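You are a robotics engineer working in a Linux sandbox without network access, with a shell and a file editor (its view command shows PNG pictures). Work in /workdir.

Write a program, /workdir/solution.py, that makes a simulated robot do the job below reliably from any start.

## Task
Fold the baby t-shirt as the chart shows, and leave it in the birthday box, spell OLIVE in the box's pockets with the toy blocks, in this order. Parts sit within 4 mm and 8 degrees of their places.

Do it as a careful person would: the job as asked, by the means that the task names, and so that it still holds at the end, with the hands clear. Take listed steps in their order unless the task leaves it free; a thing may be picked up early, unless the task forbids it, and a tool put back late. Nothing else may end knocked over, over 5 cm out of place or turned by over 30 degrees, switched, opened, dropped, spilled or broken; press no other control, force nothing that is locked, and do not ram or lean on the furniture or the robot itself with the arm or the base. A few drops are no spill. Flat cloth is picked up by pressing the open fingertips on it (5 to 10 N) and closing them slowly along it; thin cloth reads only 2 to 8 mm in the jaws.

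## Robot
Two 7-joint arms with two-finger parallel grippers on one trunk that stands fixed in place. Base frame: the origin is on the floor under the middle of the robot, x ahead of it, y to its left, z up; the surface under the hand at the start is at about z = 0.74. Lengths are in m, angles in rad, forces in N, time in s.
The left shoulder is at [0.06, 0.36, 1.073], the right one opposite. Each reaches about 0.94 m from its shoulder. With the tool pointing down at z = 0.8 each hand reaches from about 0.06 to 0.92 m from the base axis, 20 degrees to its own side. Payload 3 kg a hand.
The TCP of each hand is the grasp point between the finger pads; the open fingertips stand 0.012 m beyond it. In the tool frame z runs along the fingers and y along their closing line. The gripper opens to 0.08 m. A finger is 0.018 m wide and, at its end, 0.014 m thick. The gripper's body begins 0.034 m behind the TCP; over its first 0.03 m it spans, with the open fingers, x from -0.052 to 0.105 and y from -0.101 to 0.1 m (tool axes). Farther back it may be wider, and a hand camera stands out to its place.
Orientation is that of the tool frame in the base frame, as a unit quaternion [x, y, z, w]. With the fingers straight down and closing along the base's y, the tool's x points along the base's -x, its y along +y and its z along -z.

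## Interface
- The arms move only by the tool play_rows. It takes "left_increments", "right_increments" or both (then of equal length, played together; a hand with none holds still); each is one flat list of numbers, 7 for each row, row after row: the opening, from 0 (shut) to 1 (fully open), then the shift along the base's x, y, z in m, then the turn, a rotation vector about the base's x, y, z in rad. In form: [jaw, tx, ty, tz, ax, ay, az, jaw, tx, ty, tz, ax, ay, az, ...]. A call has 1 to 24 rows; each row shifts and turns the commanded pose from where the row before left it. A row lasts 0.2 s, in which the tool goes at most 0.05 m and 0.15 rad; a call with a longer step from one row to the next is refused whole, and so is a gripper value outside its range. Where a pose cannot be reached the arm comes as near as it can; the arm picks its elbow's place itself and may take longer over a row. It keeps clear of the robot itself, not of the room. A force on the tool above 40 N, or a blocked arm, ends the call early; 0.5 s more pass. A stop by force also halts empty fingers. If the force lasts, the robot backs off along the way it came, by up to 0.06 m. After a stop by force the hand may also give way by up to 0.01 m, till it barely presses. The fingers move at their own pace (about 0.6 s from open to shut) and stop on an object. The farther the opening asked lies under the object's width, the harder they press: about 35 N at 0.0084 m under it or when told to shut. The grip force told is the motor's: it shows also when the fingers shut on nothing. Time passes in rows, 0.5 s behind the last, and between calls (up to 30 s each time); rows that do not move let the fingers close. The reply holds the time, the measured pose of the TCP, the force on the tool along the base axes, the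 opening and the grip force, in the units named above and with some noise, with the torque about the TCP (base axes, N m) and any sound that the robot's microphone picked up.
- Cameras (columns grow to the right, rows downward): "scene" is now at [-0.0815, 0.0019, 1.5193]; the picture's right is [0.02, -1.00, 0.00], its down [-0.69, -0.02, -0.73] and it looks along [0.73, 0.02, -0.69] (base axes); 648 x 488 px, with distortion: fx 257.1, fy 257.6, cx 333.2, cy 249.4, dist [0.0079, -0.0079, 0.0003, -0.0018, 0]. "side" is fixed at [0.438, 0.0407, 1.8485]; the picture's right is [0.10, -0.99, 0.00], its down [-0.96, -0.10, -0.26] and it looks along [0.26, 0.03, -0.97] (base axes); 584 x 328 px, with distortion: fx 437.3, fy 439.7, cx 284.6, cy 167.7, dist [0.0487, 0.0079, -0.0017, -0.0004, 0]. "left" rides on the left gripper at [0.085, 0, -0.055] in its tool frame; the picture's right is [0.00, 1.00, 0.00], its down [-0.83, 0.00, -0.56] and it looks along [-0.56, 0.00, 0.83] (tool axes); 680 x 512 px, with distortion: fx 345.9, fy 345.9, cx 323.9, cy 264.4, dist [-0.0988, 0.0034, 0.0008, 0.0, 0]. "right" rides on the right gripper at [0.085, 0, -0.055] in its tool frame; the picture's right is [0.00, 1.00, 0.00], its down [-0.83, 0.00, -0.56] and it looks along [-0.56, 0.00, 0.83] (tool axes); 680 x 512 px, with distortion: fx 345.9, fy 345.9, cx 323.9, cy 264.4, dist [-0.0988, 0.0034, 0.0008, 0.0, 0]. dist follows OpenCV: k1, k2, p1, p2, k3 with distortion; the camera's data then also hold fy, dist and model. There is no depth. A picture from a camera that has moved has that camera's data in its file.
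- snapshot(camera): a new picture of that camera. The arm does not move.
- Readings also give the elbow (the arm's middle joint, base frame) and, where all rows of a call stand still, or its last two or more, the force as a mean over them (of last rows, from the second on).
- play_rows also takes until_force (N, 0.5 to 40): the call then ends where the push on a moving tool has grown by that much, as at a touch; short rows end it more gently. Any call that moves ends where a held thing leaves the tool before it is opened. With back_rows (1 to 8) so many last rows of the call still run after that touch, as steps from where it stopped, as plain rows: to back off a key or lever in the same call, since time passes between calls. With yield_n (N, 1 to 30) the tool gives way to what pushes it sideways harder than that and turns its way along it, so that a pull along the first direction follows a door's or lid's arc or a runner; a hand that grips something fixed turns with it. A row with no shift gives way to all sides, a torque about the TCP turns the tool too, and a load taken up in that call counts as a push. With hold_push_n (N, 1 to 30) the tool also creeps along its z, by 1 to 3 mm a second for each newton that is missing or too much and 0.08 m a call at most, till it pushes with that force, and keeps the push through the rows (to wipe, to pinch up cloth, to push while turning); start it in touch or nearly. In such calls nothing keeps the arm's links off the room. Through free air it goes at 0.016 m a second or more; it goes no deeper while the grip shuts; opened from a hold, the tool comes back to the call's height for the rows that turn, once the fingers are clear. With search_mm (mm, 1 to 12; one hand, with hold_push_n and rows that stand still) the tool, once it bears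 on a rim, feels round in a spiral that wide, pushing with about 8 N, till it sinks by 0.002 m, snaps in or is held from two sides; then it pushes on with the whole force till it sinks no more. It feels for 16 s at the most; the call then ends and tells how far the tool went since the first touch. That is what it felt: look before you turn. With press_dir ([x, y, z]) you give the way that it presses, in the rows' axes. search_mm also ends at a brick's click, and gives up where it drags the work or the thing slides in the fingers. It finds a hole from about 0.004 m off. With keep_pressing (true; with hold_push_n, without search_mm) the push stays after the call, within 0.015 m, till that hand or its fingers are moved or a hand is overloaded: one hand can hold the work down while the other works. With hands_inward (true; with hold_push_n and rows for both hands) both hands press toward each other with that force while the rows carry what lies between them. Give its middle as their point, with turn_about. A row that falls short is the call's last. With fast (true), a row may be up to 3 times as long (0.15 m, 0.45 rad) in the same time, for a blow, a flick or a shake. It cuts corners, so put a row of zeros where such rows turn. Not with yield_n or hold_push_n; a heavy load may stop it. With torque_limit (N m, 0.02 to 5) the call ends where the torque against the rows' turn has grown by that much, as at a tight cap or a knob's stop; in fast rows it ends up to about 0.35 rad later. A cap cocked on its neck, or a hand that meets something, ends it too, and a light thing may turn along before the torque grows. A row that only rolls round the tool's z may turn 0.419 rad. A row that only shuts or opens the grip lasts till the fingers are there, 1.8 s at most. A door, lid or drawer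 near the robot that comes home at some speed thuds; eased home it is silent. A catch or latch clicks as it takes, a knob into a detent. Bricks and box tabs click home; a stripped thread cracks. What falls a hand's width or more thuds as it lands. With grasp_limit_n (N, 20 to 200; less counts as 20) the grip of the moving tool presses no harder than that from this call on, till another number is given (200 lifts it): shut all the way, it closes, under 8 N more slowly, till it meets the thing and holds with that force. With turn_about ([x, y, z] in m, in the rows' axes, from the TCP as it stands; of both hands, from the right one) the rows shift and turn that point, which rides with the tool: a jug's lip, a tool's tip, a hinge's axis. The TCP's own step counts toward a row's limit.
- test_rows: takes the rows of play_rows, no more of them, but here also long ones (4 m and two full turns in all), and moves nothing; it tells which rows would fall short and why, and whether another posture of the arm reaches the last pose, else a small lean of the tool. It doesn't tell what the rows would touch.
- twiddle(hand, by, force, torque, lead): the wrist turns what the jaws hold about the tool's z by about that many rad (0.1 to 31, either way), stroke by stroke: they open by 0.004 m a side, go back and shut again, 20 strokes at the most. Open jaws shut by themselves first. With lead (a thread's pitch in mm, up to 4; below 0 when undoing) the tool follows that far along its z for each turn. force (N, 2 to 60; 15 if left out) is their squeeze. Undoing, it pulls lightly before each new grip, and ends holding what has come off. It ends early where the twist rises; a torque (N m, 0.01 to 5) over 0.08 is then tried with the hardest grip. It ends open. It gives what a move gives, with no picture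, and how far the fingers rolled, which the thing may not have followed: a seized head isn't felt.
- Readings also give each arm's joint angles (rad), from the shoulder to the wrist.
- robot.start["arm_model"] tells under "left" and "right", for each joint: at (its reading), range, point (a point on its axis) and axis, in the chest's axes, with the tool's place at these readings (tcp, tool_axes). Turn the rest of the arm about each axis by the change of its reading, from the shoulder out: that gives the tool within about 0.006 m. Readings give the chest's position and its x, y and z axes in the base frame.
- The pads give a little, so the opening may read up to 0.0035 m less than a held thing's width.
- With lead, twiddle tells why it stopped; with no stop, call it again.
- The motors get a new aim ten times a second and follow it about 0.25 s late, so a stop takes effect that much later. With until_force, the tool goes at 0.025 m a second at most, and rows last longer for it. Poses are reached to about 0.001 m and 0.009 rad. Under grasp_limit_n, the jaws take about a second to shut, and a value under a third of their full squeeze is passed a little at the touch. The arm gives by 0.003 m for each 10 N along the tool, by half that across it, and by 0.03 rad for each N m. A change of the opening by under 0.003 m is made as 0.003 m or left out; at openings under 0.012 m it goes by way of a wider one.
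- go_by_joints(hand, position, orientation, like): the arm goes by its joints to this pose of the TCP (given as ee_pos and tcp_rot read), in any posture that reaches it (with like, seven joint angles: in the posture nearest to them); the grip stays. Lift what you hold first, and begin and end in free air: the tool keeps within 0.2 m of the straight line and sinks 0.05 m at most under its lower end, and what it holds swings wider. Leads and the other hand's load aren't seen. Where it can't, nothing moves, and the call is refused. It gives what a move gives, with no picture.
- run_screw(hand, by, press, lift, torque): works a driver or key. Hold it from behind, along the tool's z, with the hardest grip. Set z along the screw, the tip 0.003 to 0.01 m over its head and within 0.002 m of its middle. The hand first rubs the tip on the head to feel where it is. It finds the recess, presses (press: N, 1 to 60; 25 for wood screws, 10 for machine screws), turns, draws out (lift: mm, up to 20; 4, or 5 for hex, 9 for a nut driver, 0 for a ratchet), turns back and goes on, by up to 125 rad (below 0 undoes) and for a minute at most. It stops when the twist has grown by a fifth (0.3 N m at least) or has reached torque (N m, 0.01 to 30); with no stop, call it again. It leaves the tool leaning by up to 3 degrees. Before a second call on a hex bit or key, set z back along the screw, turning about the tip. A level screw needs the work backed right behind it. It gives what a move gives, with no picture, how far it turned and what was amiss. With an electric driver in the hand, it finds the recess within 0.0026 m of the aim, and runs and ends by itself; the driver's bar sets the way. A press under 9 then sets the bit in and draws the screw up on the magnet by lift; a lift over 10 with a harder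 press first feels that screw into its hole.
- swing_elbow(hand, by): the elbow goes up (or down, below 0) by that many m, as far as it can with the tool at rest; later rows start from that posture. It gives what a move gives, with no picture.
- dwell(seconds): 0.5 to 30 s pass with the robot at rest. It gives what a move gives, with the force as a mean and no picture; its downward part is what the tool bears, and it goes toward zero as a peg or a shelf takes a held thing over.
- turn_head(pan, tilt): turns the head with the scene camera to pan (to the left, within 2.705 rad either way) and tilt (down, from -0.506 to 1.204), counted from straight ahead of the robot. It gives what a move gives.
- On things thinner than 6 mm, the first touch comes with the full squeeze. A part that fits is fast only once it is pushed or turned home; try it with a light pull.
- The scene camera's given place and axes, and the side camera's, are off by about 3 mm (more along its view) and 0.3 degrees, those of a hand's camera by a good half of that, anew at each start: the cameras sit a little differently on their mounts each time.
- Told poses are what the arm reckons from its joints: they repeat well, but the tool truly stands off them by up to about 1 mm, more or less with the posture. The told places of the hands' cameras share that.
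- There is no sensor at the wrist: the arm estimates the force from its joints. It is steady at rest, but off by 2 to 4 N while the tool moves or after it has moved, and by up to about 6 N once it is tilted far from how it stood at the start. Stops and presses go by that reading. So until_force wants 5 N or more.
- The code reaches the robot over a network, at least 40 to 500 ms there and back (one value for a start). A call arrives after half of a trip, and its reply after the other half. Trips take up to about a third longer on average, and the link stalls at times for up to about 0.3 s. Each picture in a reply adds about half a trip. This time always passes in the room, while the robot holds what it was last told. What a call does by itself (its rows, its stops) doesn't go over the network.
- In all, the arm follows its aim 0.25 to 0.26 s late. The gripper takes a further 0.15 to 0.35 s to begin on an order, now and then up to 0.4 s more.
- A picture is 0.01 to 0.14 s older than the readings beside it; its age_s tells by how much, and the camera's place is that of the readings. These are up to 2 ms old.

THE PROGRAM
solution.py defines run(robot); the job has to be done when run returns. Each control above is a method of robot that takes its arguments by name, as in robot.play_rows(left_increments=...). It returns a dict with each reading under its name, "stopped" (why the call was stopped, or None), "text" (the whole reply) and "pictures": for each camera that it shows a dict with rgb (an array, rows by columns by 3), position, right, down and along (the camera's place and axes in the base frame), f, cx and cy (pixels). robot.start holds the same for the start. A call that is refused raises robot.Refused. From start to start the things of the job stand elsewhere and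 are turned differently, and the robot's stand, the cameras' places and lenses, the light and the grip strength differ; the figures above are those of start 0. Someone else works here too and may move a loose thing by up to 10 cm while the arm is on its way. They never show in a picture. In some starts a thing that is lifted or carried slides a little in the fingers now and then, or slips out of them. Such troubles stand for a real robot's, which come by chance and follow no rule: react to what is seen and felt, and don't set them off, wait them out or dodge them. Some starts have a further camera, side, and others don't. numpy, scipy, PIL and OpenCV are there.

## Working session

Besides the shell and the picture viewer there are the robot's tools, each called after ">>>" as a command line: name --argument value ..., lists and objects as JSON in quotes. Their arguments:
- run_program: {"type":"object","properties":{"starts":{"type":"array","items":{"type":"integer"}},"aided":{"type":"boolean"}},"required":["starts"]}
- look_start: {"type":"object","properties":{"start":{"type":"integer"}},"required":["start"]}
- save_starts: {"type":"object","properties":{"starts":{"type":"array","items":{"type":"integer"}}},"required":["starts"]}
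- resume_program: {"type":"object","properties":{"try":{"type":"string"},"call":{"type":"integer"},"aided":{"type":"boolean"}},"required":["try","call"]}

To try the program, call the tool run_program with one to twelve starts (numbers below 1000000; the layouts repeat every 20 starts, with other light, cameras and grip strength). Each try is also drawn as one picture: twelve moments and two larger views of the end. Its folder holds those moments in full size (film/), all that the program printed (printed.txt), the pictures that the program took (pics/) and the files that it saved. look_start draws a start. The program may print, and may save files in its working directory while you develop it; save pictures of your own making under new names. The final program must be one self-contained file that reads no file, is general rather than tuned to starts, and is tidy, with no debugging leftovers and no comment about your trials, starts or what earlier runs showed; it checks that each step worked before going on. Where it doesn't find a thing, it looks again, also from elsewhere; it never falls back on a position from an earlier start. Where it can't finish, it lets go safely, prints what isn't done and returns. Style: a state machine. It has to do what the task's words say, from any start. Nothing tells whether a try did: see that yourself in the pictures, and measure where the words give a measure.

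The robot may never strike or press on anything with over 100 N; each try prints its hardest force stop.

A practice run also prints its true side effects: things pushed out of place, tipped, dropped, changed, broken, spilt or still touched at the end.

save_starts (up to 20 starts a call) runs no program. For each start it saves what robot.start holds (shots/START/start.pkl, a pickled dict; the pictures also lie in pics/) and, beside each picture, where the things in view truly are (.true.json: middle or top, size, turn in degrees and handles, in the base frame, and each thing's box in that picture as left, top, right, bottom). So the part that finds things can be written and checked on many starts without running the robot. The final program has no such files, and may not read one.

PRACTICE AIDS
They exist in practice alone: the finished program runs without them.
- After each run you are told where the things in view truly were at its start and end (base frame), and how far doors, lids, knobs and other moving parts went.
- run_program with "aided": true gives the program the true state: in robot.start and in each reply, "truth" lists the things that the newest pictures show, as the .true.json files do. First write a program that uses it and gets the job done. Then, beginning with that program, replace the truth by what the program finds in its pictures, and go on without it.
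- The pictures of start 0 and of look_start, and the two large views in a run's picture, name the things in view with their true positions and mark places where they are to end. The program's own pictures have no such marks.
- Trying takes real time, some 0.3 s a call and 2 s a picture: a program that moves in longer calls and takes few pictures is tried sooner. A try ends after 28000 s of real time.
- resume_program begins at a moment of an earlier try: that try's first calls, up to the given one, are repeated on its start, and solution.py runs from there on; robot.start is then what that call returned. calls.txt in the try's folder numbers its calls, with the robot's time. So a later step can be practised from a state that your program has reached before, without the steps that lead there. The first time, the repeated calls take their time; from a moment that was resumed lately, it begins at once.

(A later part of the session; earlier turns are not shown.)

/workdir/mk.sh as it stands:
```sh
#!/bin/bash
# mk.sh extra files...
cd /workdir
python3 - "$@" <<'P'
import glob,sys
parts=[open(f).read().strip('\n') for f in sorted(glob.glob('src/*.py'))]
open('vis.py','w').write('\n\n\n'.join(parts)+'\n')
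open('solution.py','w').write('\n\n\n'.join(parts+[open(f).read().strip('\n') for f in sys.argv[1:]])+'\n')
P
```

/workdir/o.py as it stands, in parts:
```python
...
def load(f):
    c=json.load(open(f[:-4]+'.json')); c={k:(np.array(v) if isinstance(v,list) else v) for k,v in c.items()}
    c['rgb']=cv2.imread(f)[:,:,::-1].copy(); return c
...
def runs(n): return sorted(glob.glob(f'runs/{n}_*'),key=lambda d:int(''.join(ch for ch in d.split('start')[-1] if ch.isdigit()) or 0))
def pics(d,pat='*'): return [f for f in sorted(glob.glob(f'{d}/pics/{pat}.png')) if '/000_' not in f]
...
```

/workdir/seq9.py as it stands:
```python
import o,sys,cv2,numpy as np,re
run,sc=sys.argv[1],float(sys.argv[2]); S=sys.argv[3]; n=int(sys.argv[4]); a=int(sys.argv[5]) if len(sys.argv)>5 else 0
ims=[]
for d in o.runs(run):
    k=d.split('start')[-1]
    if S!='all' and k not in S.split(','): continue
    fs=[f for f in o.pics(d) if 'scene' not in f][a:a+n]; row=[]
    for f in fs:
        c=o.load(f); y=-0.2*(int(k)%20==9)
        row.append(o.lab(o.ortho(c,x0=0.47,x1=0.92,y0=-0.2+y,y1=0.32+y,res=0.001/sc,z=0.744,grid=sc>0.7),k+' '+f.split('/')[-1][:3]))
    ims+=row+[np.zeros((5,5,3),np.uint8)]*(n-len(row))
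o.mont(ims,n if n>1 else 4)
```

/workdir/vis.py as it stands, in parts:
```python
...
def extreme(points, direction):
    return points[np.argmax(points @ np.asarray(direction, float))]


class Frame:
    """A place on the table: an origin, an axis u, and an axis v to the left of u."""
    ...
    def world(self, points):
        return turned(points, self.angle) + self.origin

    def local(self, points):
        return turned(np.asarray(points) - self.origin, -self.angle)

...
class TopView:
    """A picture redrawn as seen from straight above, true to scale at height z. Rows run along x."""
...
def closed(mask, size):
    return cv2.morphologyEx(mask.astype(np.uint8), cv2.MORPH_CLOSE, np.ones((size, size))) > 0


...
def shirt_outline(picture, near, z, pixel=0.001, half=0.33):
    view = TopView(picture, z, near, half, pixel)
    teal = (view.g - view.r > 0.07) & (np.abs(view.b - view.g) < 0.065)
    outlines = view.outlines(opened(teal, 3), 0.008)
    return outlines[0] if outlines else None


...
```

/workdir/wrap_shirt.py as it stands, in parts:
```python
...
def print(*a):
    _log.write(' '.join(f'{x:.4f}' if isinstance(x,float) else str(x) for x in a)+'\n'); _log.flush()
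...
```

View /workdir/v/a.png

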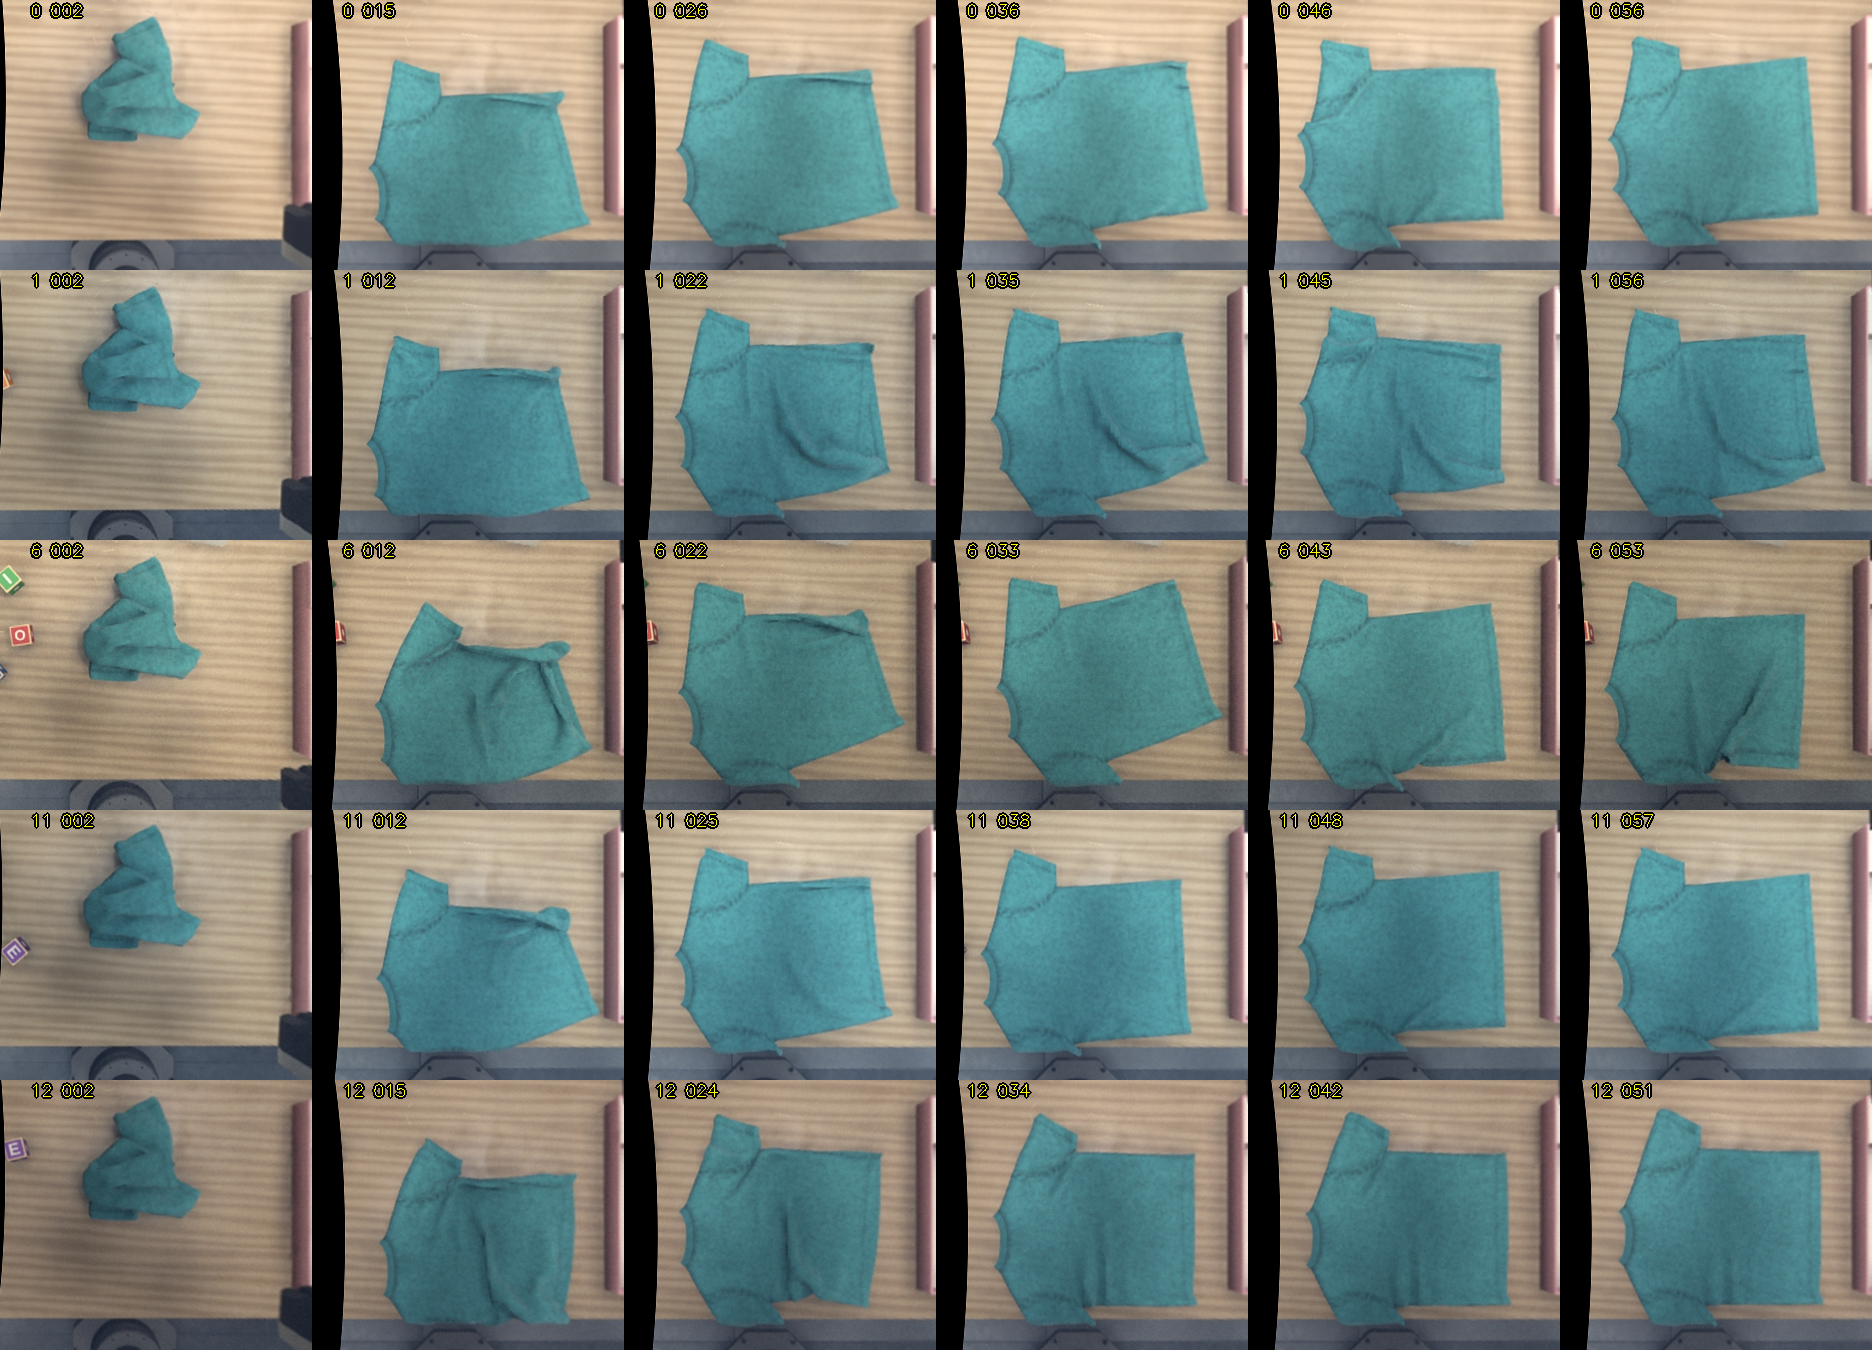

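```bash
cd /workdir; ./mk.sh; cat > tf1.py <<'E'
import o,re,sys,numpy as np,cv2,pickle
import vis as S
R=[]
for run in sys.argv[1:]:
  for d in o.runs(run):
    L=open(d+'/log.txt').read().split('\n'); k=d.split('start')[-1]
    fs=[f for f in o.pics(d) if 'scene' not in f]
    T=[]
    for i,l in enumerate(L):
        if 'draw_in' in l: break
        if 'own_corners' in l: T.append((eval(l.split('truth')[1]),L[i+1]))
    for (t,nx),f in zip(T,fs):
        if 'flat' not in nx: continue
        m=re.match(r'\s*flat \[(.*?)\] (\S+) (\S+)',nx); fr=S.Frame([float(x) for x in m[1].split()],float(m[2])); sh=float(m[3])
        c=o.load(f); ol=S.shirt_outline(c,fr.world([-0.17,0]),0.744); p=fr.local(ol)
        corn=np.array(t['own_corners']); hem=np.linalg.norm(corn[0,:2]-corn[1,:2])
        R.append(dict(run=run,k=k,f=f,fr=fr,sh=sh,p=p,hem=hem,top=t['top_z'],corn=corn))
pickle.dump(R,open('flat.pkl','wb')); print(len(R))
E
python3 tf1.py 022 017 018 016
cat > tf2.py <<'E'
import o,re,sys,numpy as np,cv2,pickle
import vis as S
R=pickle.load(open('flat.pkl','rb')); ims=[]
def crease(c,fr):
    view=S.TopView(c,0.744,fr.world([-0.22,0]),0.2,0.001,blur=1.0)
    g=np.log(view.image[...,1]+10)
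    teal=((view.g-view.r>0.07)&(np.abs(view.b-view.g)<0.065)).astype(np.float32)
    teal=S.closed(teal,7).astype(np.float32)
    w=cv2.erode(teal,np.ones((5,5)))
    bl=lambda s:cv2.GaussianBlur(g*w,(0,0),s)/(cv2.GaussianBlur(w,(0,0),s)+1e-6)
    d=(bl(9)-bl(2.5))*w
    l=fr.local(view.places); m=(l[...,0]<-0.16)&(l[...,0]>-0.31)&(w>0)
    return d*m,m
for r in R:
    p=r['p']; a=S.extreme(p,(-1,-1)); b=S.extreme(p,(-1,1))
    r['vh']=np.linalg.norm(a-b); r['a']=a; r['b']=b
    d,m=crease(o.load(r['f']),r['fr']); r['cr']=(d>0.03).sum(); r['cr2']=(d>0.05).sum()
R.sort(key=lambda r:-r['hem'])
for r in R:
    if r['hem']>0.19: print(r['run'],r['k'],r['f'][-12:-9],'hem %.3f top %.3f | sh %.2f vis %.3f far %.3f %.3f near %.3f %.3f cr %4d %4d'%(r['hem'],r['top'],r['sh'],r['vh'],*r['a'],*r['b'],r['cr'],r['cr2']))
E
python3 tf2.py
```

```text
152
016 2 022 hem 0.259 top 0.760 | sh 0.79 vis 0.254 far -0.287 -0.192 near -0.350 0.054 cr 2778 1615
018 4 022 hem 0.256 top 0.755 | sh 1.00 vis 0.253 far -0.345 -0.125 near -0.337 0.128 cr 1101  286
022 11 038 hem 0.256 top 0.755 | sh 1.00 vis 0.254 far -0.346 -0.126 near -0.338 0.128 cr  826   90
022 8 050 hem 0.255 top 0.760 | sh 1.00 vis 0.254 far -0.338 -0.130 near -0.343 0.124 cr 1086  239
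016 11 027 hem 0.253 top 0.761 | sh 0.92 vis 0.257 far -0.303 -0.170 near -0.331 0.086 cr 2908 1556
016 2 029 hem 0.253 top 0.760 | sh 0.79 vis 0.251 far -0.282 -0.196 near -0.351 0.046 cr 2935 1696
022 8 030 hem 0.253 top 0.756 | sh 0.98 vis 0.253 far -0.344 -0.125 near -0.342 0.127 cr 1335  361
022 10 060 hem 0.253 top 0.760 | sh 0.82 vis 0.254 far -0.339 -0.130 near -0.339 0.124 cr 2583  933
016 0 028 hem 0.253 top 0.760 | sh 0.82 vis 0.252 far -0.305 -0.173 near -0.353 0.074 cr 2936 1562
016 5 033 hem 0.253 top 0.755 | sh 0.83 vis 0.249 far -0.324 -0.142 near -0.343 0.107 cr 2170  803
022 8 040 hem 0.252 top 0.756 | sh 0.99 vis 0.251 far -0.342 -0.127 near -0.342 0.124 cr 1044  401
022 8 066 hem 0.252 top 0.754 | sh 1.00 vis 0.253 far -0.341 -0.128 near -0.343 0.125 cr  765  101
022 8 058 hem 0.252 top 0.754 | sh 1.00 vis 0.249 far -0.339 -0.126 near -0.343 0.123 cr  848  117
022 6 043 hem 0.251 top 0.760 | sh 0.97 vis 0.257 far -0.342 -0.127 near -0.332 0.130 cr 1811  635
016 11 021 hem 0.251 top 0.761 | sh 0.92 vis 0.255 far -0.303 -0.168 near -0.331 0.085 cr 2783 1540
016 1 022 hem 0.250 top 0.759 | sh 0.88 vis 0.250 far -0.310 -0.160 near -0.348 0.087 cr 5048 2808
022 11 057 hem 0.250 top 0.754 | sh 0.90 vis 0.257 far -0.345 -0.126 near -0.329 0.131 cr 1501  397
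016 12 019 hem 0.250 top 0.755 | sh 0.87 vis 0.246 far -0.321 -0.152 near -0.352 0.093 cr 3346 1322
016 1 030 hem 0.249 top 0.760 | sh 0.88 vis 0.248 far -0.312 -0.159 near -0.348 0.086 cr 5050 2716
022 11 066 hem 0.249 top 0.754 | sh 0.93 vis 0.257 far -0.345 -0.126 near -0.328 0.130 cr 1288  479
022 0 056 hem 0.249 top 0.753 | sh 0.89 vis 0.260 far -0.344 -0.125 near -0.324 0.134 cr 1273  442
022 11 048 hem 0.248 top 0.756 | sh 0.89 vis 0.255 far -0.347 -0.123 near -0.325 0.131 cr 1512  480
022 3 022 hem 0.248 top 0.759 | sh 0.95 vis 0.246 far -0.341 -0.118 near -0.335 0.128 cr 1708  444
016 12 025 hem 0.247 top 0.756 | sh 0.87 vis 0.245 far -0.321 -0.154 near -0.353 0.088 cr 3606 1511
022 12 042 hem 0.247 top 0.759 | sh 0.94 vis 0.248 far -0.335 -0.124 near -0.339 0.124 cr 1515  487
022 12 051 hem 0.247 top 0.759 | sh 0.95 vis 0.248 far -0.338 -0.124 near -0.341 0.124 cr 1119  382
022 0 046 hem 0.245 top 0.755 | sh 0.80 vis 0.247 far -0.339 -0.120 near -0.331 0.128 cr 1372  533
016 0 022 hem 0.245 top 0.759 | sh 0.82 vis 0.243 far -0.314 -0.166 near -0.354 0.073 cr 3005 1379
016 3 019 hem 0.245 top 0.758 | sh 0.83 vis 0.245 far -0.312 -0.166 near -0.354 0.075 cr 3376 1799
016 4 022 hem 0.244 top 0.757 | sh 0.90 vis 0.240 far -0.293 -0.170 near -0.348 0.064 cr 4677 2718
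016 6 029 hem 0.244 top 0.756 | sh 0.91 vis 0.242 far -0.342 -0.129 near -0.336 0.113 cr 2185 1010
022 0 036 hem 0.244 top 0.756 | sh 0.97 vis 0.245 far -0.341 -0.120 near -0.339 0.124 cr  927  196
016 5 026 hem 0.244 top 0.755 | sh 0.85 vis 0.245 far -0.325 -0.134 near -0.341 0.111 cr 1353  268
018 9 015 hem 0.243 top 0.755 | sh 0.90 vis 0.244 far -0.335 -0.125 near -0.346 0.119 cr 1110  241
022 12 034 hem 0.243 top 0.759 | sh 0.85 vis 0.249 far -0.339 -0.124 near -0.337 0.125 cr 1930  782
022 12 061 hem 0.242 top 0.759 | sh 0.96 vis 0.245 far -0.335 -0.121 near -0.341 0.124 cr 1127  299
016 3 025 hem 0.242 top 0.758 | sh 0.83 vis 0.245 far -0.305 -0.172 near -0.356 0.067 cr 3506 1979
022 12 024 hem 0.242 top 0.769 | sh 0.76 vis 0.253 far -0.341 -0.118 near -0.307 0.132 cr 3113 1805
018 3 025 hem 0.241 top 0.756 | sh 1.00 vis 0.244 far -0.338 -0.121 near -0.344 0.124 cr  678   58
018 6 022 hem 0.240 top 0.759 | sh 0.89 vis 0.247 far -0.343 -0.124 near -0.333 0.122 cr 1475  462
022 10 050 hem 0.240 top 0.760 | sh 0.76 vis 0.250 far -0.345 -0.128 near -0.343 0.122 cr 1136  264
022 0 065 hem 0.240 top 0.757 | sh 0.89 vis 0.257 far -0.342 -0.123 near -0.325 0.133 cr 1344  430
022 6 033 hem 0.239 top 0.758 | sh 0.98 vis 0.240 far -0.336 -0.124 near -0.347 0.115 cr  919  143
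018 49 030 hem 0.239 top 0.753 | sh 0.68 vis 0.243 far -0.336 -0.128 near -0.340 0.115 cr 1544  445
018 8 039 hem 0.235 top 0.761 | sh 0.94 vis 0.243 far -0.345 -0.124 near -0.343 0.119 cr 2975  989
018 49 022 hem 0.234 top 0.754 | sh 0.67 vis 0.237 far -0.339 -0.125 near -0.336 0.113 cr 1916  514
018 49 012 hem 0.231 top 0.759 | sh 0.77 vis 0.231 far -0.328 -0.126 near -0.348 0.104 cr 1304  143
018 2 042 hem 0.231 top 0.763 | sh 0.94 vis 0.242 far -0.340 -0.121 near -0.337 0.121 cr 2053  519
018 49 050 hem 0.230 top 0.754 | sh 0.68 vis 0.222 far -0.345 -0.124 near -0.335 0.098 cr 1104  180
018 49 069 hem 0.229 top 0.751 | sh 0.67 vis 0.221 far -0.343 -0.124 near -0.335 0.097 cr  768  239
022 4 056 hem 0.228 top 0.768 | sh 0.80 vis 0.247 far -0.343 -0.116 near -0.321 0.130 cr 2675 1470
016 12 012 hem 0.225 top 0.760 | sh 0.87 vis 0.225 far -0.332 -0.117 near -0.344 0.108 cr 1318  185
016 4 014 hem 0.225 top 0.762 | sh 0.90 vis 0.219 far -0.332 -0.114 near -0.348 0.105 cr 1581  109
018 6 012 hem 0.225 top 0.760 | sh 0.78 vis 0.236 far -0.331 -0.125 near -0.345 0.111 cr 1664  512
022 1 069 hem 0.222 top 0.766 | sh 0.95 vis 0.236 far -0.339 -0.122 near -0.346 0.113 cr 2208  644
018 49 060 hem 0.222 top 0.753 | sh 0.67 vis 0.213 far -0.346 -0.122 near -0.336 0.091 cr  782  219
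018 4 012 hem 0.221 top 0.761 | sh 0.81 vis 0.217 far -0.333 -0.119 near -0.353 0.096 cr 1535  305
022 12 015 hem 0.220 top 0.774 | sh 0.67 vis 0.245 far -0.329 -0.128 near -0.301 0.116 cr 4212 2360
018 49 078 hem 0.220 top 0.754 | sh 0.72 vis 0.213 far -0.345 -0.120 near -0.336 0.093 cr  770  201
022 11 025 hem 0.220 top 0.760 | sh 0.96 vis 0.230 far -0.341 -0.118 near -0.348 0.112 cr 1509  386
016 3 012 hem 0.219 top 0.758 | sh 0.85 vis 0.220 far -0.330 -0.121 near -0.347 0.098 cr 3313 1232
022 4 046 hem 0.217 top 0.768 | sh 0.80 vis 0.249 far -0.343 -0.114 near -0.298 0.131 cr 3631 1656
022 6 053 hem 0.217 top 0.771 | sh 0.73 vis 0.254 far -0.348 -0.118 near -0.306 0.133 cr 3346 1993
018 2 032 hem 0.216 top 0.761 | sh 0.91 vis 0.231 far -0.342 -0.110 near -0.340 0.121 cr 1244  581
018 8 026 hem 0.216 top 0.761 | sh 0.94 vis 0.229 far -0.346 -0.112 near -0.349 0.117 cr 1592  917
022 0 026 hem 0.215 top 0.761 | sh 0.93 vis 0.232 far -0.338 -0.115 near -0.347 0.117 cr 1233  703
018 0 042 hem 0.212 top 0.768 | sh 0.93 vis 0.230 far -0.338 -0.123 near -0.342 0.107 cr 3232 1630
018 29 025 hem 0.209 top 0.764 | sh 0.76 vis 0.228 far -0.341 -0.118 near -0.350 0.110 cr 1684  606
022 1 056 hem 0.208 top 0.769 | sh 0.90 vis 0.225 far -0.344 -0.115 near -0.339 0.111 cr 3190 1425
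022 1 045 hem 0.206 top 0.769 | sh 0.76 vis 0.226 far -0.342 -0.115 near -0.333 0.111 cr 4175 2096
016 10 027 hem 0.205 top 0.774 | sh 0.51 vis 0.220 far -0.287 -0.214 near -0.345 -0.001 cr 3681 1665
016 6 019 hem 0.205 top 0.761 | sh 0.89 vis 0.220 far -0.325 -0.143 near -0.331 0.078 cr 3358 1727
022 0 015 hem 0.204 top 0.762 | sh 0.82 vis 0.220 far -0.338 -0.117 near -0.350 0.103 cr 1218  627
016 10 021 hem 0.204 top 0.774 | sh 0.55 vis 0.219 far -0.285 -0.219 near -0.346 -0.009 cr 4007 1990
018 29 075 hem 0.203 top 0.771 | sh 0.89 vis 0.220 far -0.343 -0.119 near -0.347 0.101 cr 3364 1532
018 1 046 hem 0.203 top 0.761 | sh 0.88 vis 0.221 far -0.339 -0.118 near -0.354 0.103 cr 2159 1010
018 29 068 hem 0.202 top 0.771 | sh 0.86 vis 0.217 far -0.345 -0.117 near -0.347 0.100 cr 3256 1558
018 10 025 hem 0.202 top 0.764 | sh 0.73 vis 0.217 far -0.340 -0.111 near -0.349 0.106 cr 1645  683
018 29 052 hem 0.202 top 0.771 | sh 0.86 vis 0.220 far -0.343 -0.120 near -0.348 0.100 cr 3466 1804
018 29 084 hem 0.202 top 0.771 | sh 0.89 vis 0.220 far -0.343 -0.119 near -0.346 0.101 cr 3690 1703
022 1 012 hem 0.202 top 0.766 | sh 0.80 vis 0.222 far -0.333 -0.117 near -0.353 0.104 cr 1464  679
022 3 032 hem 0.201 top 0.762 | sh 0.62 vis 0.254 far -0.346 -0.115 near -0.296 0.134 cr 3972 1751
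018 29 091 hem 0.201 top 0.771 | sh 0.89 vis 0.218 far -0.342 -0.120 near -0.348 0.098 cr 3546 1599
018 49 040 hem 0.201 top 0.754 | sh 0.65 vis 0.200 far -0.340 -0.119 near -0.329 0.080 cr  603   33
018 29 035 hem 0.201 top 0.771 | sh 0.83 vis 0.220 far -0.344 -0.121 near -0.347 0.100 cr 3962 2032
018 29 060 hem 0.200 top 0.771 | sh 0.88 vis 0.218 far -0.343 -0.119 near -0.347 0.099 cr 3455 1777
022 5 044 hem 0.199 top 0.760 | sh 0.89 vis 0.219 far -0.343 -0.100 near -0.343 0.119 cr 1431  657
022 2 054 hem 0.199 top 0.772 | sh 0.87 vis 0.223 far -0.331 -0.120 near -0.343 0.103 cr 3368 1679
022 2 063 hem 0.198 top 0.772 | sh 0.87 vis 0.222 far -0.336 -0.117 near -0.343 0.104 cr 3130 1438
018 29 098 hem 0.198 top 0.771 | sh 0.87 vis 0.216 far -0.345 -0.116 near -0.347 0.099 cr 3518 1629
022 2 044 hem 0.197 top 0.772 | sh 0.87 vis 0.223 far -0.334 -0.120 near -0.342 0.103 cr 3181 1552
018 29 045 hem 0.197 top 0.771 | sh 0.83 vis 0.216 far -0.343 -0.115 near -0.347 0.101 cr 3736 1898
022 2 024 hem 0.197 top 0.772 | sh 0.86 vis 0.217 far -0.341 -0.114 near -0.340 0.104 cr 3770 1814
018 0 032 hem 0.196 top 0.764 | sh 0.88 vis 0.218 far -0.344 -0.100 near -0.342 0.118 cr 1434  679
022 3 042 hem 0.196 top 0.760 | sh 0.62 vis 0.249 far -0.336 -0.098 near -0.271 0.143 cr 2599 1062
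018 5 034 hem 0.194 top 0.772 | sh 0.90 vis 0.219 far -0.340 -0.119 near -0.341 0.100 cr 3692 1792
022 8 020 hem 0.194 top 0.768 | sh 0.76 vis 0.223 far -0.337 -0.122 near -0.342 0.100 cr 4408 2681
022 10 040 hem 0.193 top 0.770 | sh 0.57 vis 0.218 far -0.348 -0.121 near -0.335 0.097 cr 4045 2613
022 2 035 hem 0.192 top 0.772 | sh 0.89 vis 0.220 far -0.333 -0.118 near -0.343 0.102 cr 3439 1745
018 10 034 hem 0.192 top 0.774 | sh 0.88 vis 0.216 far -0.339 -0.125 near -0.345 0.091 cr 3554 1535
022 3 012 hem 0.190 top 0.766 | sh 0.81 vis 0.214 far -0.334 -0.103 near -0.350 0.110 cr 1438  655
```

```bash
cd /workdir; grep -l "left the tool" runs/*/log.txt runs/*/printed.txt runs/*/calls.txt 2>/dev/null; grep -H -B3 "left the tool" runs/*/log.txt | cut -c1-260; ls runs | sed 's/_start.*//' | sort | uniq -c | tr '\n' ' '; head -c 1500 runs/022_start5/calls.txt; cat runs/022_start5/printed.txt | tail -20
```

```text
runs/006_start8/log.txt
runs/010_start6/log.txt
runs/015_start12/log.txt
runs/015_start2/log.txt
runs/015_start9/log.txt
runs/018_start2/log.txt
runs/018_start5/log.txt
runs/018_start6/log.txt
runs/018_start8/log.txt
runs/022_start10/log.txt
runs/022_start5/log.txt
runs/006_start8/log.txt-exp 8 ((0.715, 0.012), 70, 0.8, 'b', 0.05, 0.28, 45)
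runs/006_start8/log.txt-[down] t=4.9 stop=None r [0.715, 0.012, 0.756] w 0.064 F [0.1, -0.5, 1.3] g 0.1 | l [0.6912, 0.1559, 0.7594] w 0.0636 F [0.7, -3.4, 5.9] g 0.0
runs/006_start8/log.txt-[shut b] t=11.4 stop=None r [0.7151, 0.013, 0.7541] w 0.0059 F [-1.4, -1.5, 4.3] g 5.2 | l [0.6914, 0.1563, 0.7594] w 0.0026 F [0.8, -3.1, 6.6] g 23.3
runs/006_start8/log.txt:STOP stopped in row 6 (right hand): the held thing left the tool; the commanded pose is now the
runs/006_start8/log.txt:[up] t=13.7 stop=stopped in row 6 (right hand): the held thing left the tool; the commanded pose is now the measured one l [0.627, 0.175, 0.9606] w 0.0026 F [1.9, -3.1, -1.6] g 22.9 | r [0.6286, -0.0706, 0.9471] w 0.0 F [0.0, -0.4, -0.8
--
runs/010_start6/log.txt-orange {'name': 'orange toy block', 'centre': [0.587, 0.352, 0.756], 'size': [0.032, 0.032, 0.032], 'yaw': -96.0, 'tilt': 0, 'foot_top_z': [0.74, 0.772]}
runs/010_start6/log.txt-[grasp] t=25.4 l [0.5869, 0.3513, 0.7631] w 0.0315 Fz 0.2 g 43.1 tilt 0
runs/010_start6/log.txt-[held] t=26.8 l [0.5858, 0.352, 0.8499] w 0.0315 Fz -0.5 g 43.8 tilt 0
runs/010_start6/log.txt:STOP stopped in row 10 (left hand): the held thing left the tool; the commanded pose is now the measured one
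runs/010_start6/log.txt:SHORT {'left': (array([ 0.6   , -0.06  ,  0.7645]), array([ 0.601 , -0.0605,  0.829 ]))} ['stopped in row 10 (left hand): the held thing left the tool; the commanded pose is now the measured one']
--
runs/015_start12/log.txt-    saw I [0.9195 0.4413] 4.2751 (0.772, True, np.float32(0.84695816))
runs/015_start12/log.txt-    spot [ 0.606 -0.06 ]
runs/015_start12/log.txt-    took [-0.3568  0.3999  0.3     0.0376  0.1026 -0.1667] [-174.5586  -28.2707   -2.8507] 0.0316 33.4000
runs/015_start12/log.txt:    STOP 88 stopped in row 14 (left hand): the held thing left the tool; the commanded pose is now the measured one
runs/015_start12/log.txt:    stopped in row 14 (left hand): the held thing left the tool; the commanded pose is now the measured one
--
runs/015_start2/log.txt-    saw L [ 0.6139 -0.049 ] -178.7020 (0.772, True, np.float32(0.9265332))
runs/015_start2/log.txt-    spot [ 0.626 -0.01 ]
runs/015_start2/log.txt-    took [-0.6227 -0.7622  0.2    -0.0375  0.2292  0.0025] [1.2605 0.2292 0.0025] 0.0315 28.6000
runs/015_start2/log.txt:    STOP 104 stopped in row 24 (right hand): the held thing left the tool; the commanded pose is now the measured one
runs/015_start2/log.txt:    stopped in row 24 (right hand): the held thing left the tool; the commanded pose is now the measured one
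--
runs/015_start9/log.txt-      tb ora [0.593, 0.129, 0.756] -65.0000 0
runs/015_start9/log.txt-    saw L [0.5912 0.1283] -63.8745 (0.772, True, np.float32(0.9381081))
runs/015_start9/log.txt-    took [ 0.4562 -0.549  -0.3     0.1127  0.1116  0.026 ] [26.2383  0.1116  0.026 ] 0.0315 39.8000
runs/015_start9/log.txt:    STOP 37 stopped in row 1 (right hand): the held thing left the tool; the commanded pose is now the measured one
runs/015_start9/log.txt:    stopped in row 1 (right hand): the held thing left the tool; the commanded pose is now the measured one
--
runs/018_start2/log.txt-      tb pur [0.628, 0.421, 0.756] 13.0000 0
runs/018_start2/log.txt-    saw E [0.6277 0.4221] 12.8672 (0.772, True, 0.8839122653007507)
runs/018_start2/log.txt-    took [ 0.3518  0.0395 -0.4    -0.2763  0.0895 -0.0717] [-77.4091   0.0895  -0.0717] 0.0311 29.3000
runs/018_start2/log.txt:    STOP 204 stopped in row 9 (left hand): the held thing left the tool; the commanded pose is now the measured one
runs/018_start2/log.txt:    stopped in row 9 (left hand): the held thing left the tool; the commanded pose is now the measured one
--
runs/018_start5/log.txt-      tb ora [0.6, 0.441, 0.756] -12.0000 0
runs/018_start5/log.txt-    saw L [0.599  0.4429] -12.2366 (0.772, True, 0.8901521563529968)
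runs/018_start5/log.txt-    took [-0.036  -0.3704  0.      0.0574 -0.0892 -0.072 ] [-102.1792   -0.0892   -0.072 ] 0.0315 21.8000
runs/018_start5/log.txt:    STOP 124 stopped in row 10 (left hand): the held thing left the tool; the commanded pose is now the measured one
runs/018_start5/log.txt:    stopped in row 10 (left hand): the held thing left the tool; the commanded pose is now the measured one
--
runs/018_start6/log.txt-      tb gre [0.85, 0.3, 0.756] 41.0000 0
runs/018_start6/log.txt-    saw I [0.8518 0.3003] 41.3060 (0.772, True, 0.9218795299530029)
runs/018_start6/log.txt-    took [-0.079   0.6571  0.1     0.0667  0.0472 -0.0781] [-184.2422   -1.9471    0.0721] 0.0445 44.5000
runs/018_start6/log.txt:    STOP 139 stopped in row 2 (left hand): the held thing left the tool; the commanded pose is now the measured one
runs/018_start6/log.txt:    stopped in row 2 (left hand): the held thing left the tool; the commanded pose is now the measured one
--
runs/018_start8/log.txt-      tb pur [0.79, 0.461, 0.756] -6.0000 0
runs/018_start8/log.txt-    saw E [0.7896 0.4608] -5.4250 (0.772, True, 0.8999028205871582)
runs/018_start8/log.txt-    took [ 0.3221  0.5334  0.3    -0.2513 -0.3078  0.3399] [-95.6762  -0.3078   0.3399] 0.0314 23.0000
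runs/018_start8/log.txt:    STOP 211 stopped in row 12 (left hand): the held thing left the tool; the commanded pose is now the measured one
runs/018_start8/log.txt:    stopped in row 12 (left hand): the held thing left the tool; the commanded pose is now the measured one
--
runs/022_start10/log.txt-    flat [0.637  0.2261] 98.3920 0.6957 far [0.1547 0.198  0.134  0.1247 0.1158 0.1083]
runs/022_start10/log.txt-round s (0.27, 0.07, 0.06, 0.32)
runs/022_start10/log.txt-    pinch {'left': (array([  0.8478,   0.1651,   0.7568, -90.489 ,  -5.3101,  11.2258]), 0.0014, 37.1), 'right': (array([ 0.7877, -0.0924,  0.7556, 90.    , -0.081 ,  0.2431]), 0.0019, 37.6)}
runs/022_start10/log.txt:    STOP 19 stopped in row 6 (left hand): the held thing left the tool; the commanded pose is now the measured one
runs/022_start10/log.txt:stopped in row 6 (left hand): the held thing left the tool; the commanded pose is now the measured one
--
runs/022_start5/log.txt-    flat [0.6354 0.2142] 105.9897 0.8894 far [0.1505 0.1957 0.1345 0.1284 0.1184 0.1095]
runs/022_start5/log.txt-round x (0.27, 0.04, 0.06, 0.32)
runs/022_start5/log.txt-    pinch {'left': (array([  0.8499,   0.1848,   0.7561, -89.9186,  -4.8761,  11.1932]), 0.0016, 22.1), 'right': (array([ 0.8193, -0.0843,  0.757 , 90.0811, -5.7509, -2.1916]), 0.0021, 22.2)}
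runs/022_start5/log.txt:    STOP 35 stopped in row 4 (left hand): the held thing left the tool; the commanded pose is now the measured one
runs/022_start5/log.txt:stopped in row 4 (left hand): the held thing left the tool; the commanded pose is now the measured one
      1 002       1 003       6 004       9 005      12 006       3 007      12 008      12 009       8 010       1 011       1 012      12 013      12 014      10 015      12 016      12 018       1 019       1 020       1 021      12 022 1 2.9 s play_rows
2 3.0 s snapshot
3 6.1 s play_rows
4 12.2 s play_rows
5 14.4 s play_rows
6 17.8 s play_rows
7 21.6 s play_rows
8 23.8 s play_rows
9 25.9 s play_rows
10 26.0 s snapshot
11 29.0 s play_rows
12 30.9 s play_rows
13 34.9 s play_rows
14 39.0 s play_rows
15 41.3 s play_rows
16 44.4 s play_rows
17 44.5 s snapshot
18 47.8 s play_rows
19 49.8 s play_rows
20 53.9 s play_rows
21 57.7 s play_rows
22 60.7 s play_rows
23 63.5 s play_rows
24 63.7 s snapshot
25 67.3 s play_rows
26 69.2 s play_rows
27 73.5 s play_rows
28 78.0 s play_rows
29 81.0 s play_rows
30 84.2 s play_rows
31 84.3 s snapshot
32 87.6 s play_rows
33 89.5 s play_rows
34 93.6 s play_rows
35 94.9 s play_rows
36 96.9 s play_rows
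37 99.7 s play_rows
38 99.8 s snapshot
39 104.0 s play_rows
40 105.2 s turn_head
41 105.3 s snapshot
```

```bash
cd /workdir; python3 seq9.py 022 0.6 5,10,9,4 6
```

```text
(no output)
```

View /workdir/v/a.png

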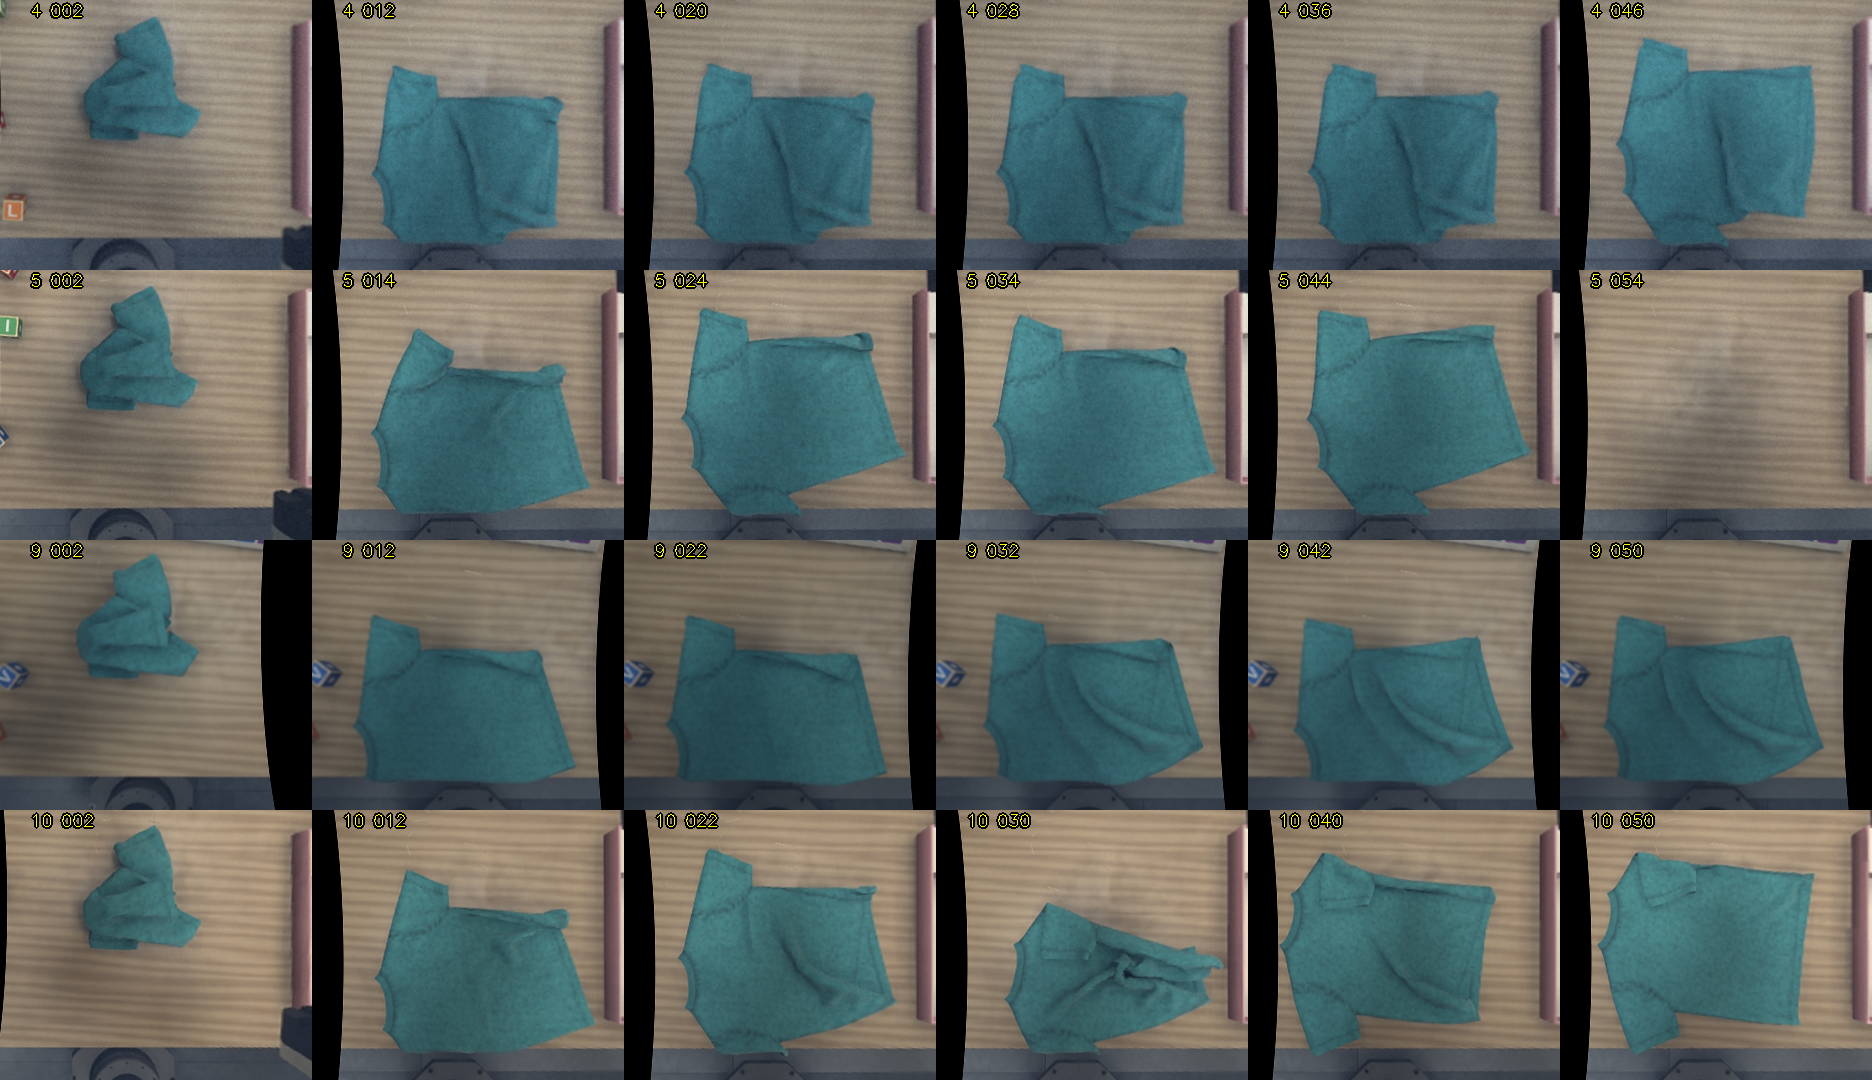

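```bash
cd /workdir; cat > tp.py <<'E'
import o,re,sys,numpy as np
rows=[]
for run in sys.argv[1:]:
  for d in o.runs(run):
    L=open(d+'/log.txt').read().split('\n'); st=''
    for i,l in enumerate(L):
        if ' s: ' in l: st=l.split(': ')[1]
        if l.startswith('round'): st='heap' if 'heap' in l else 'spread'
        if l.startswith('    side'): st+='_fold'
        if l.startswith('    pinch'):
            for h,a,w,g in re.findall(r"'(\w+)': \(array\(\[([^\]]*)\]\), ([0-9.]+), ([0-9.]+)",l):
                p=np.array([float(x) for x in a.split(',')]); y=np.radians(p[3])
                roll=-p[4]*np.sin(y)+p[5]*np.cos(y); pitch=p[4]*np.cos(y)+p[5]*np.sin(y)
                rows.append((st,h,run,d.split('start')[-1],p,roll,pitch,float(w),float(g)))
for key in sorted({r[:2] for r in rows}):
    R=[r for r in rows if r[:2]==key]; print(key,len(R))
    for lo,hi in ((0,2),(2,4),(4,6),(6,8),(8,30)):
        w=sorted(r[7] for r in R if lo<=abs(r[5])<hi)
        if w: print('    roll',lo,hi,' '.join(str(int(round(x*1e4))) for x in w))
E
python3 tp.py 018 022
```

```text
('draw_in_fold', 'left') 11
    roll 0 2 11 14 16 18 18 18 18 19 21 22 23
('draw_in_fold', 'right') 11
    roll 0 2 19 21 21 22 22 22 22 23 23 24 24
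('heap', 'left') 13
    roll 0 2 14 16 16 16 17 17 18 18 19 19 19 20 20
('heap', 'right') 13
    roll 0 2 0 18 19 20 21 22 23 27 31 31 34 38 42
('open_heap', 'left') 12
    roll 0 2 14 15 15 16 16 17 18 18 18 19 19 20
('open_heap', 'right') 12
    roll 0 2 27 30 30 31 35 35 38 38 40 42 44 55
('spread', 'left') 86
    roll 0 2 0 0 16 16 18 18 18 18 18 19 19 19 19 19 20 20 20 20 20 21 21 21 21 21 22 22 22 22 22 23 23 23 23 23 24 26 29
    roll 2 4 14 18 18 18 18 18 18 19 19 19 19 19 22 22 22 23 34
    roll 4 6 0 14 15 16 16 17 17 18 19 19 19 19 19 19 22 22
    roll 6 8 13 13 16 16 16 17 17 18 19
    roll 8 30 0 0 0 0 0 0 16
('spread', 'right') 86
    roll 0 2 0 0 0 0 16 16 16 18 18 18 18 18 18 18 19 19 19 19 19 19 19 19 20 20 20 21 21 21 21 21 21 21 22 22 22 22 22 23 23 23 23 23 23 23 23 23 24 24 26 26 26 26 26 27 27 28 29 30 30 30 30 30 30 31 31 34 34 35 36 36 36 38 38 42 43 46 46 48
    roll 2 4 16 19 26
    roll 4 6 0 21 22
    roll 6 8 0
    roll 8 30 10
('spread_fold', 'left') 20
    roll 0 2 19 21 21 21 22 25 27
    roll 4 6 18 18
    roll 6 8 0 20
    roll 8 30 0 0 0 0 0 0 0 0 22
('spread_fold', 'right') 20
    roll 0 2 21 21 22 23 24 26 27 28 28 28 29 29 29 29 29 30 32 35 35 42
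('turn_packet', 'left') 16
    roll 0 2 0 0 0 0 0 0 0 18 21 22 22 39 43 49 57 68
('turn_packet', 'right') 18
    roll 0 2 32 41 41 48 48 49 50 52 53 54 58 58 58 59 62 62 65 70
('turn_strip', 'left') 14
    roll 0 2 0 0 0 17 18 19 22 23 23 24 26 30 31 32
('turn_strip', 'right') 14
    roll 0 2 0 0 18 19 21 21 22 23 23 23 26 27 28 28
```

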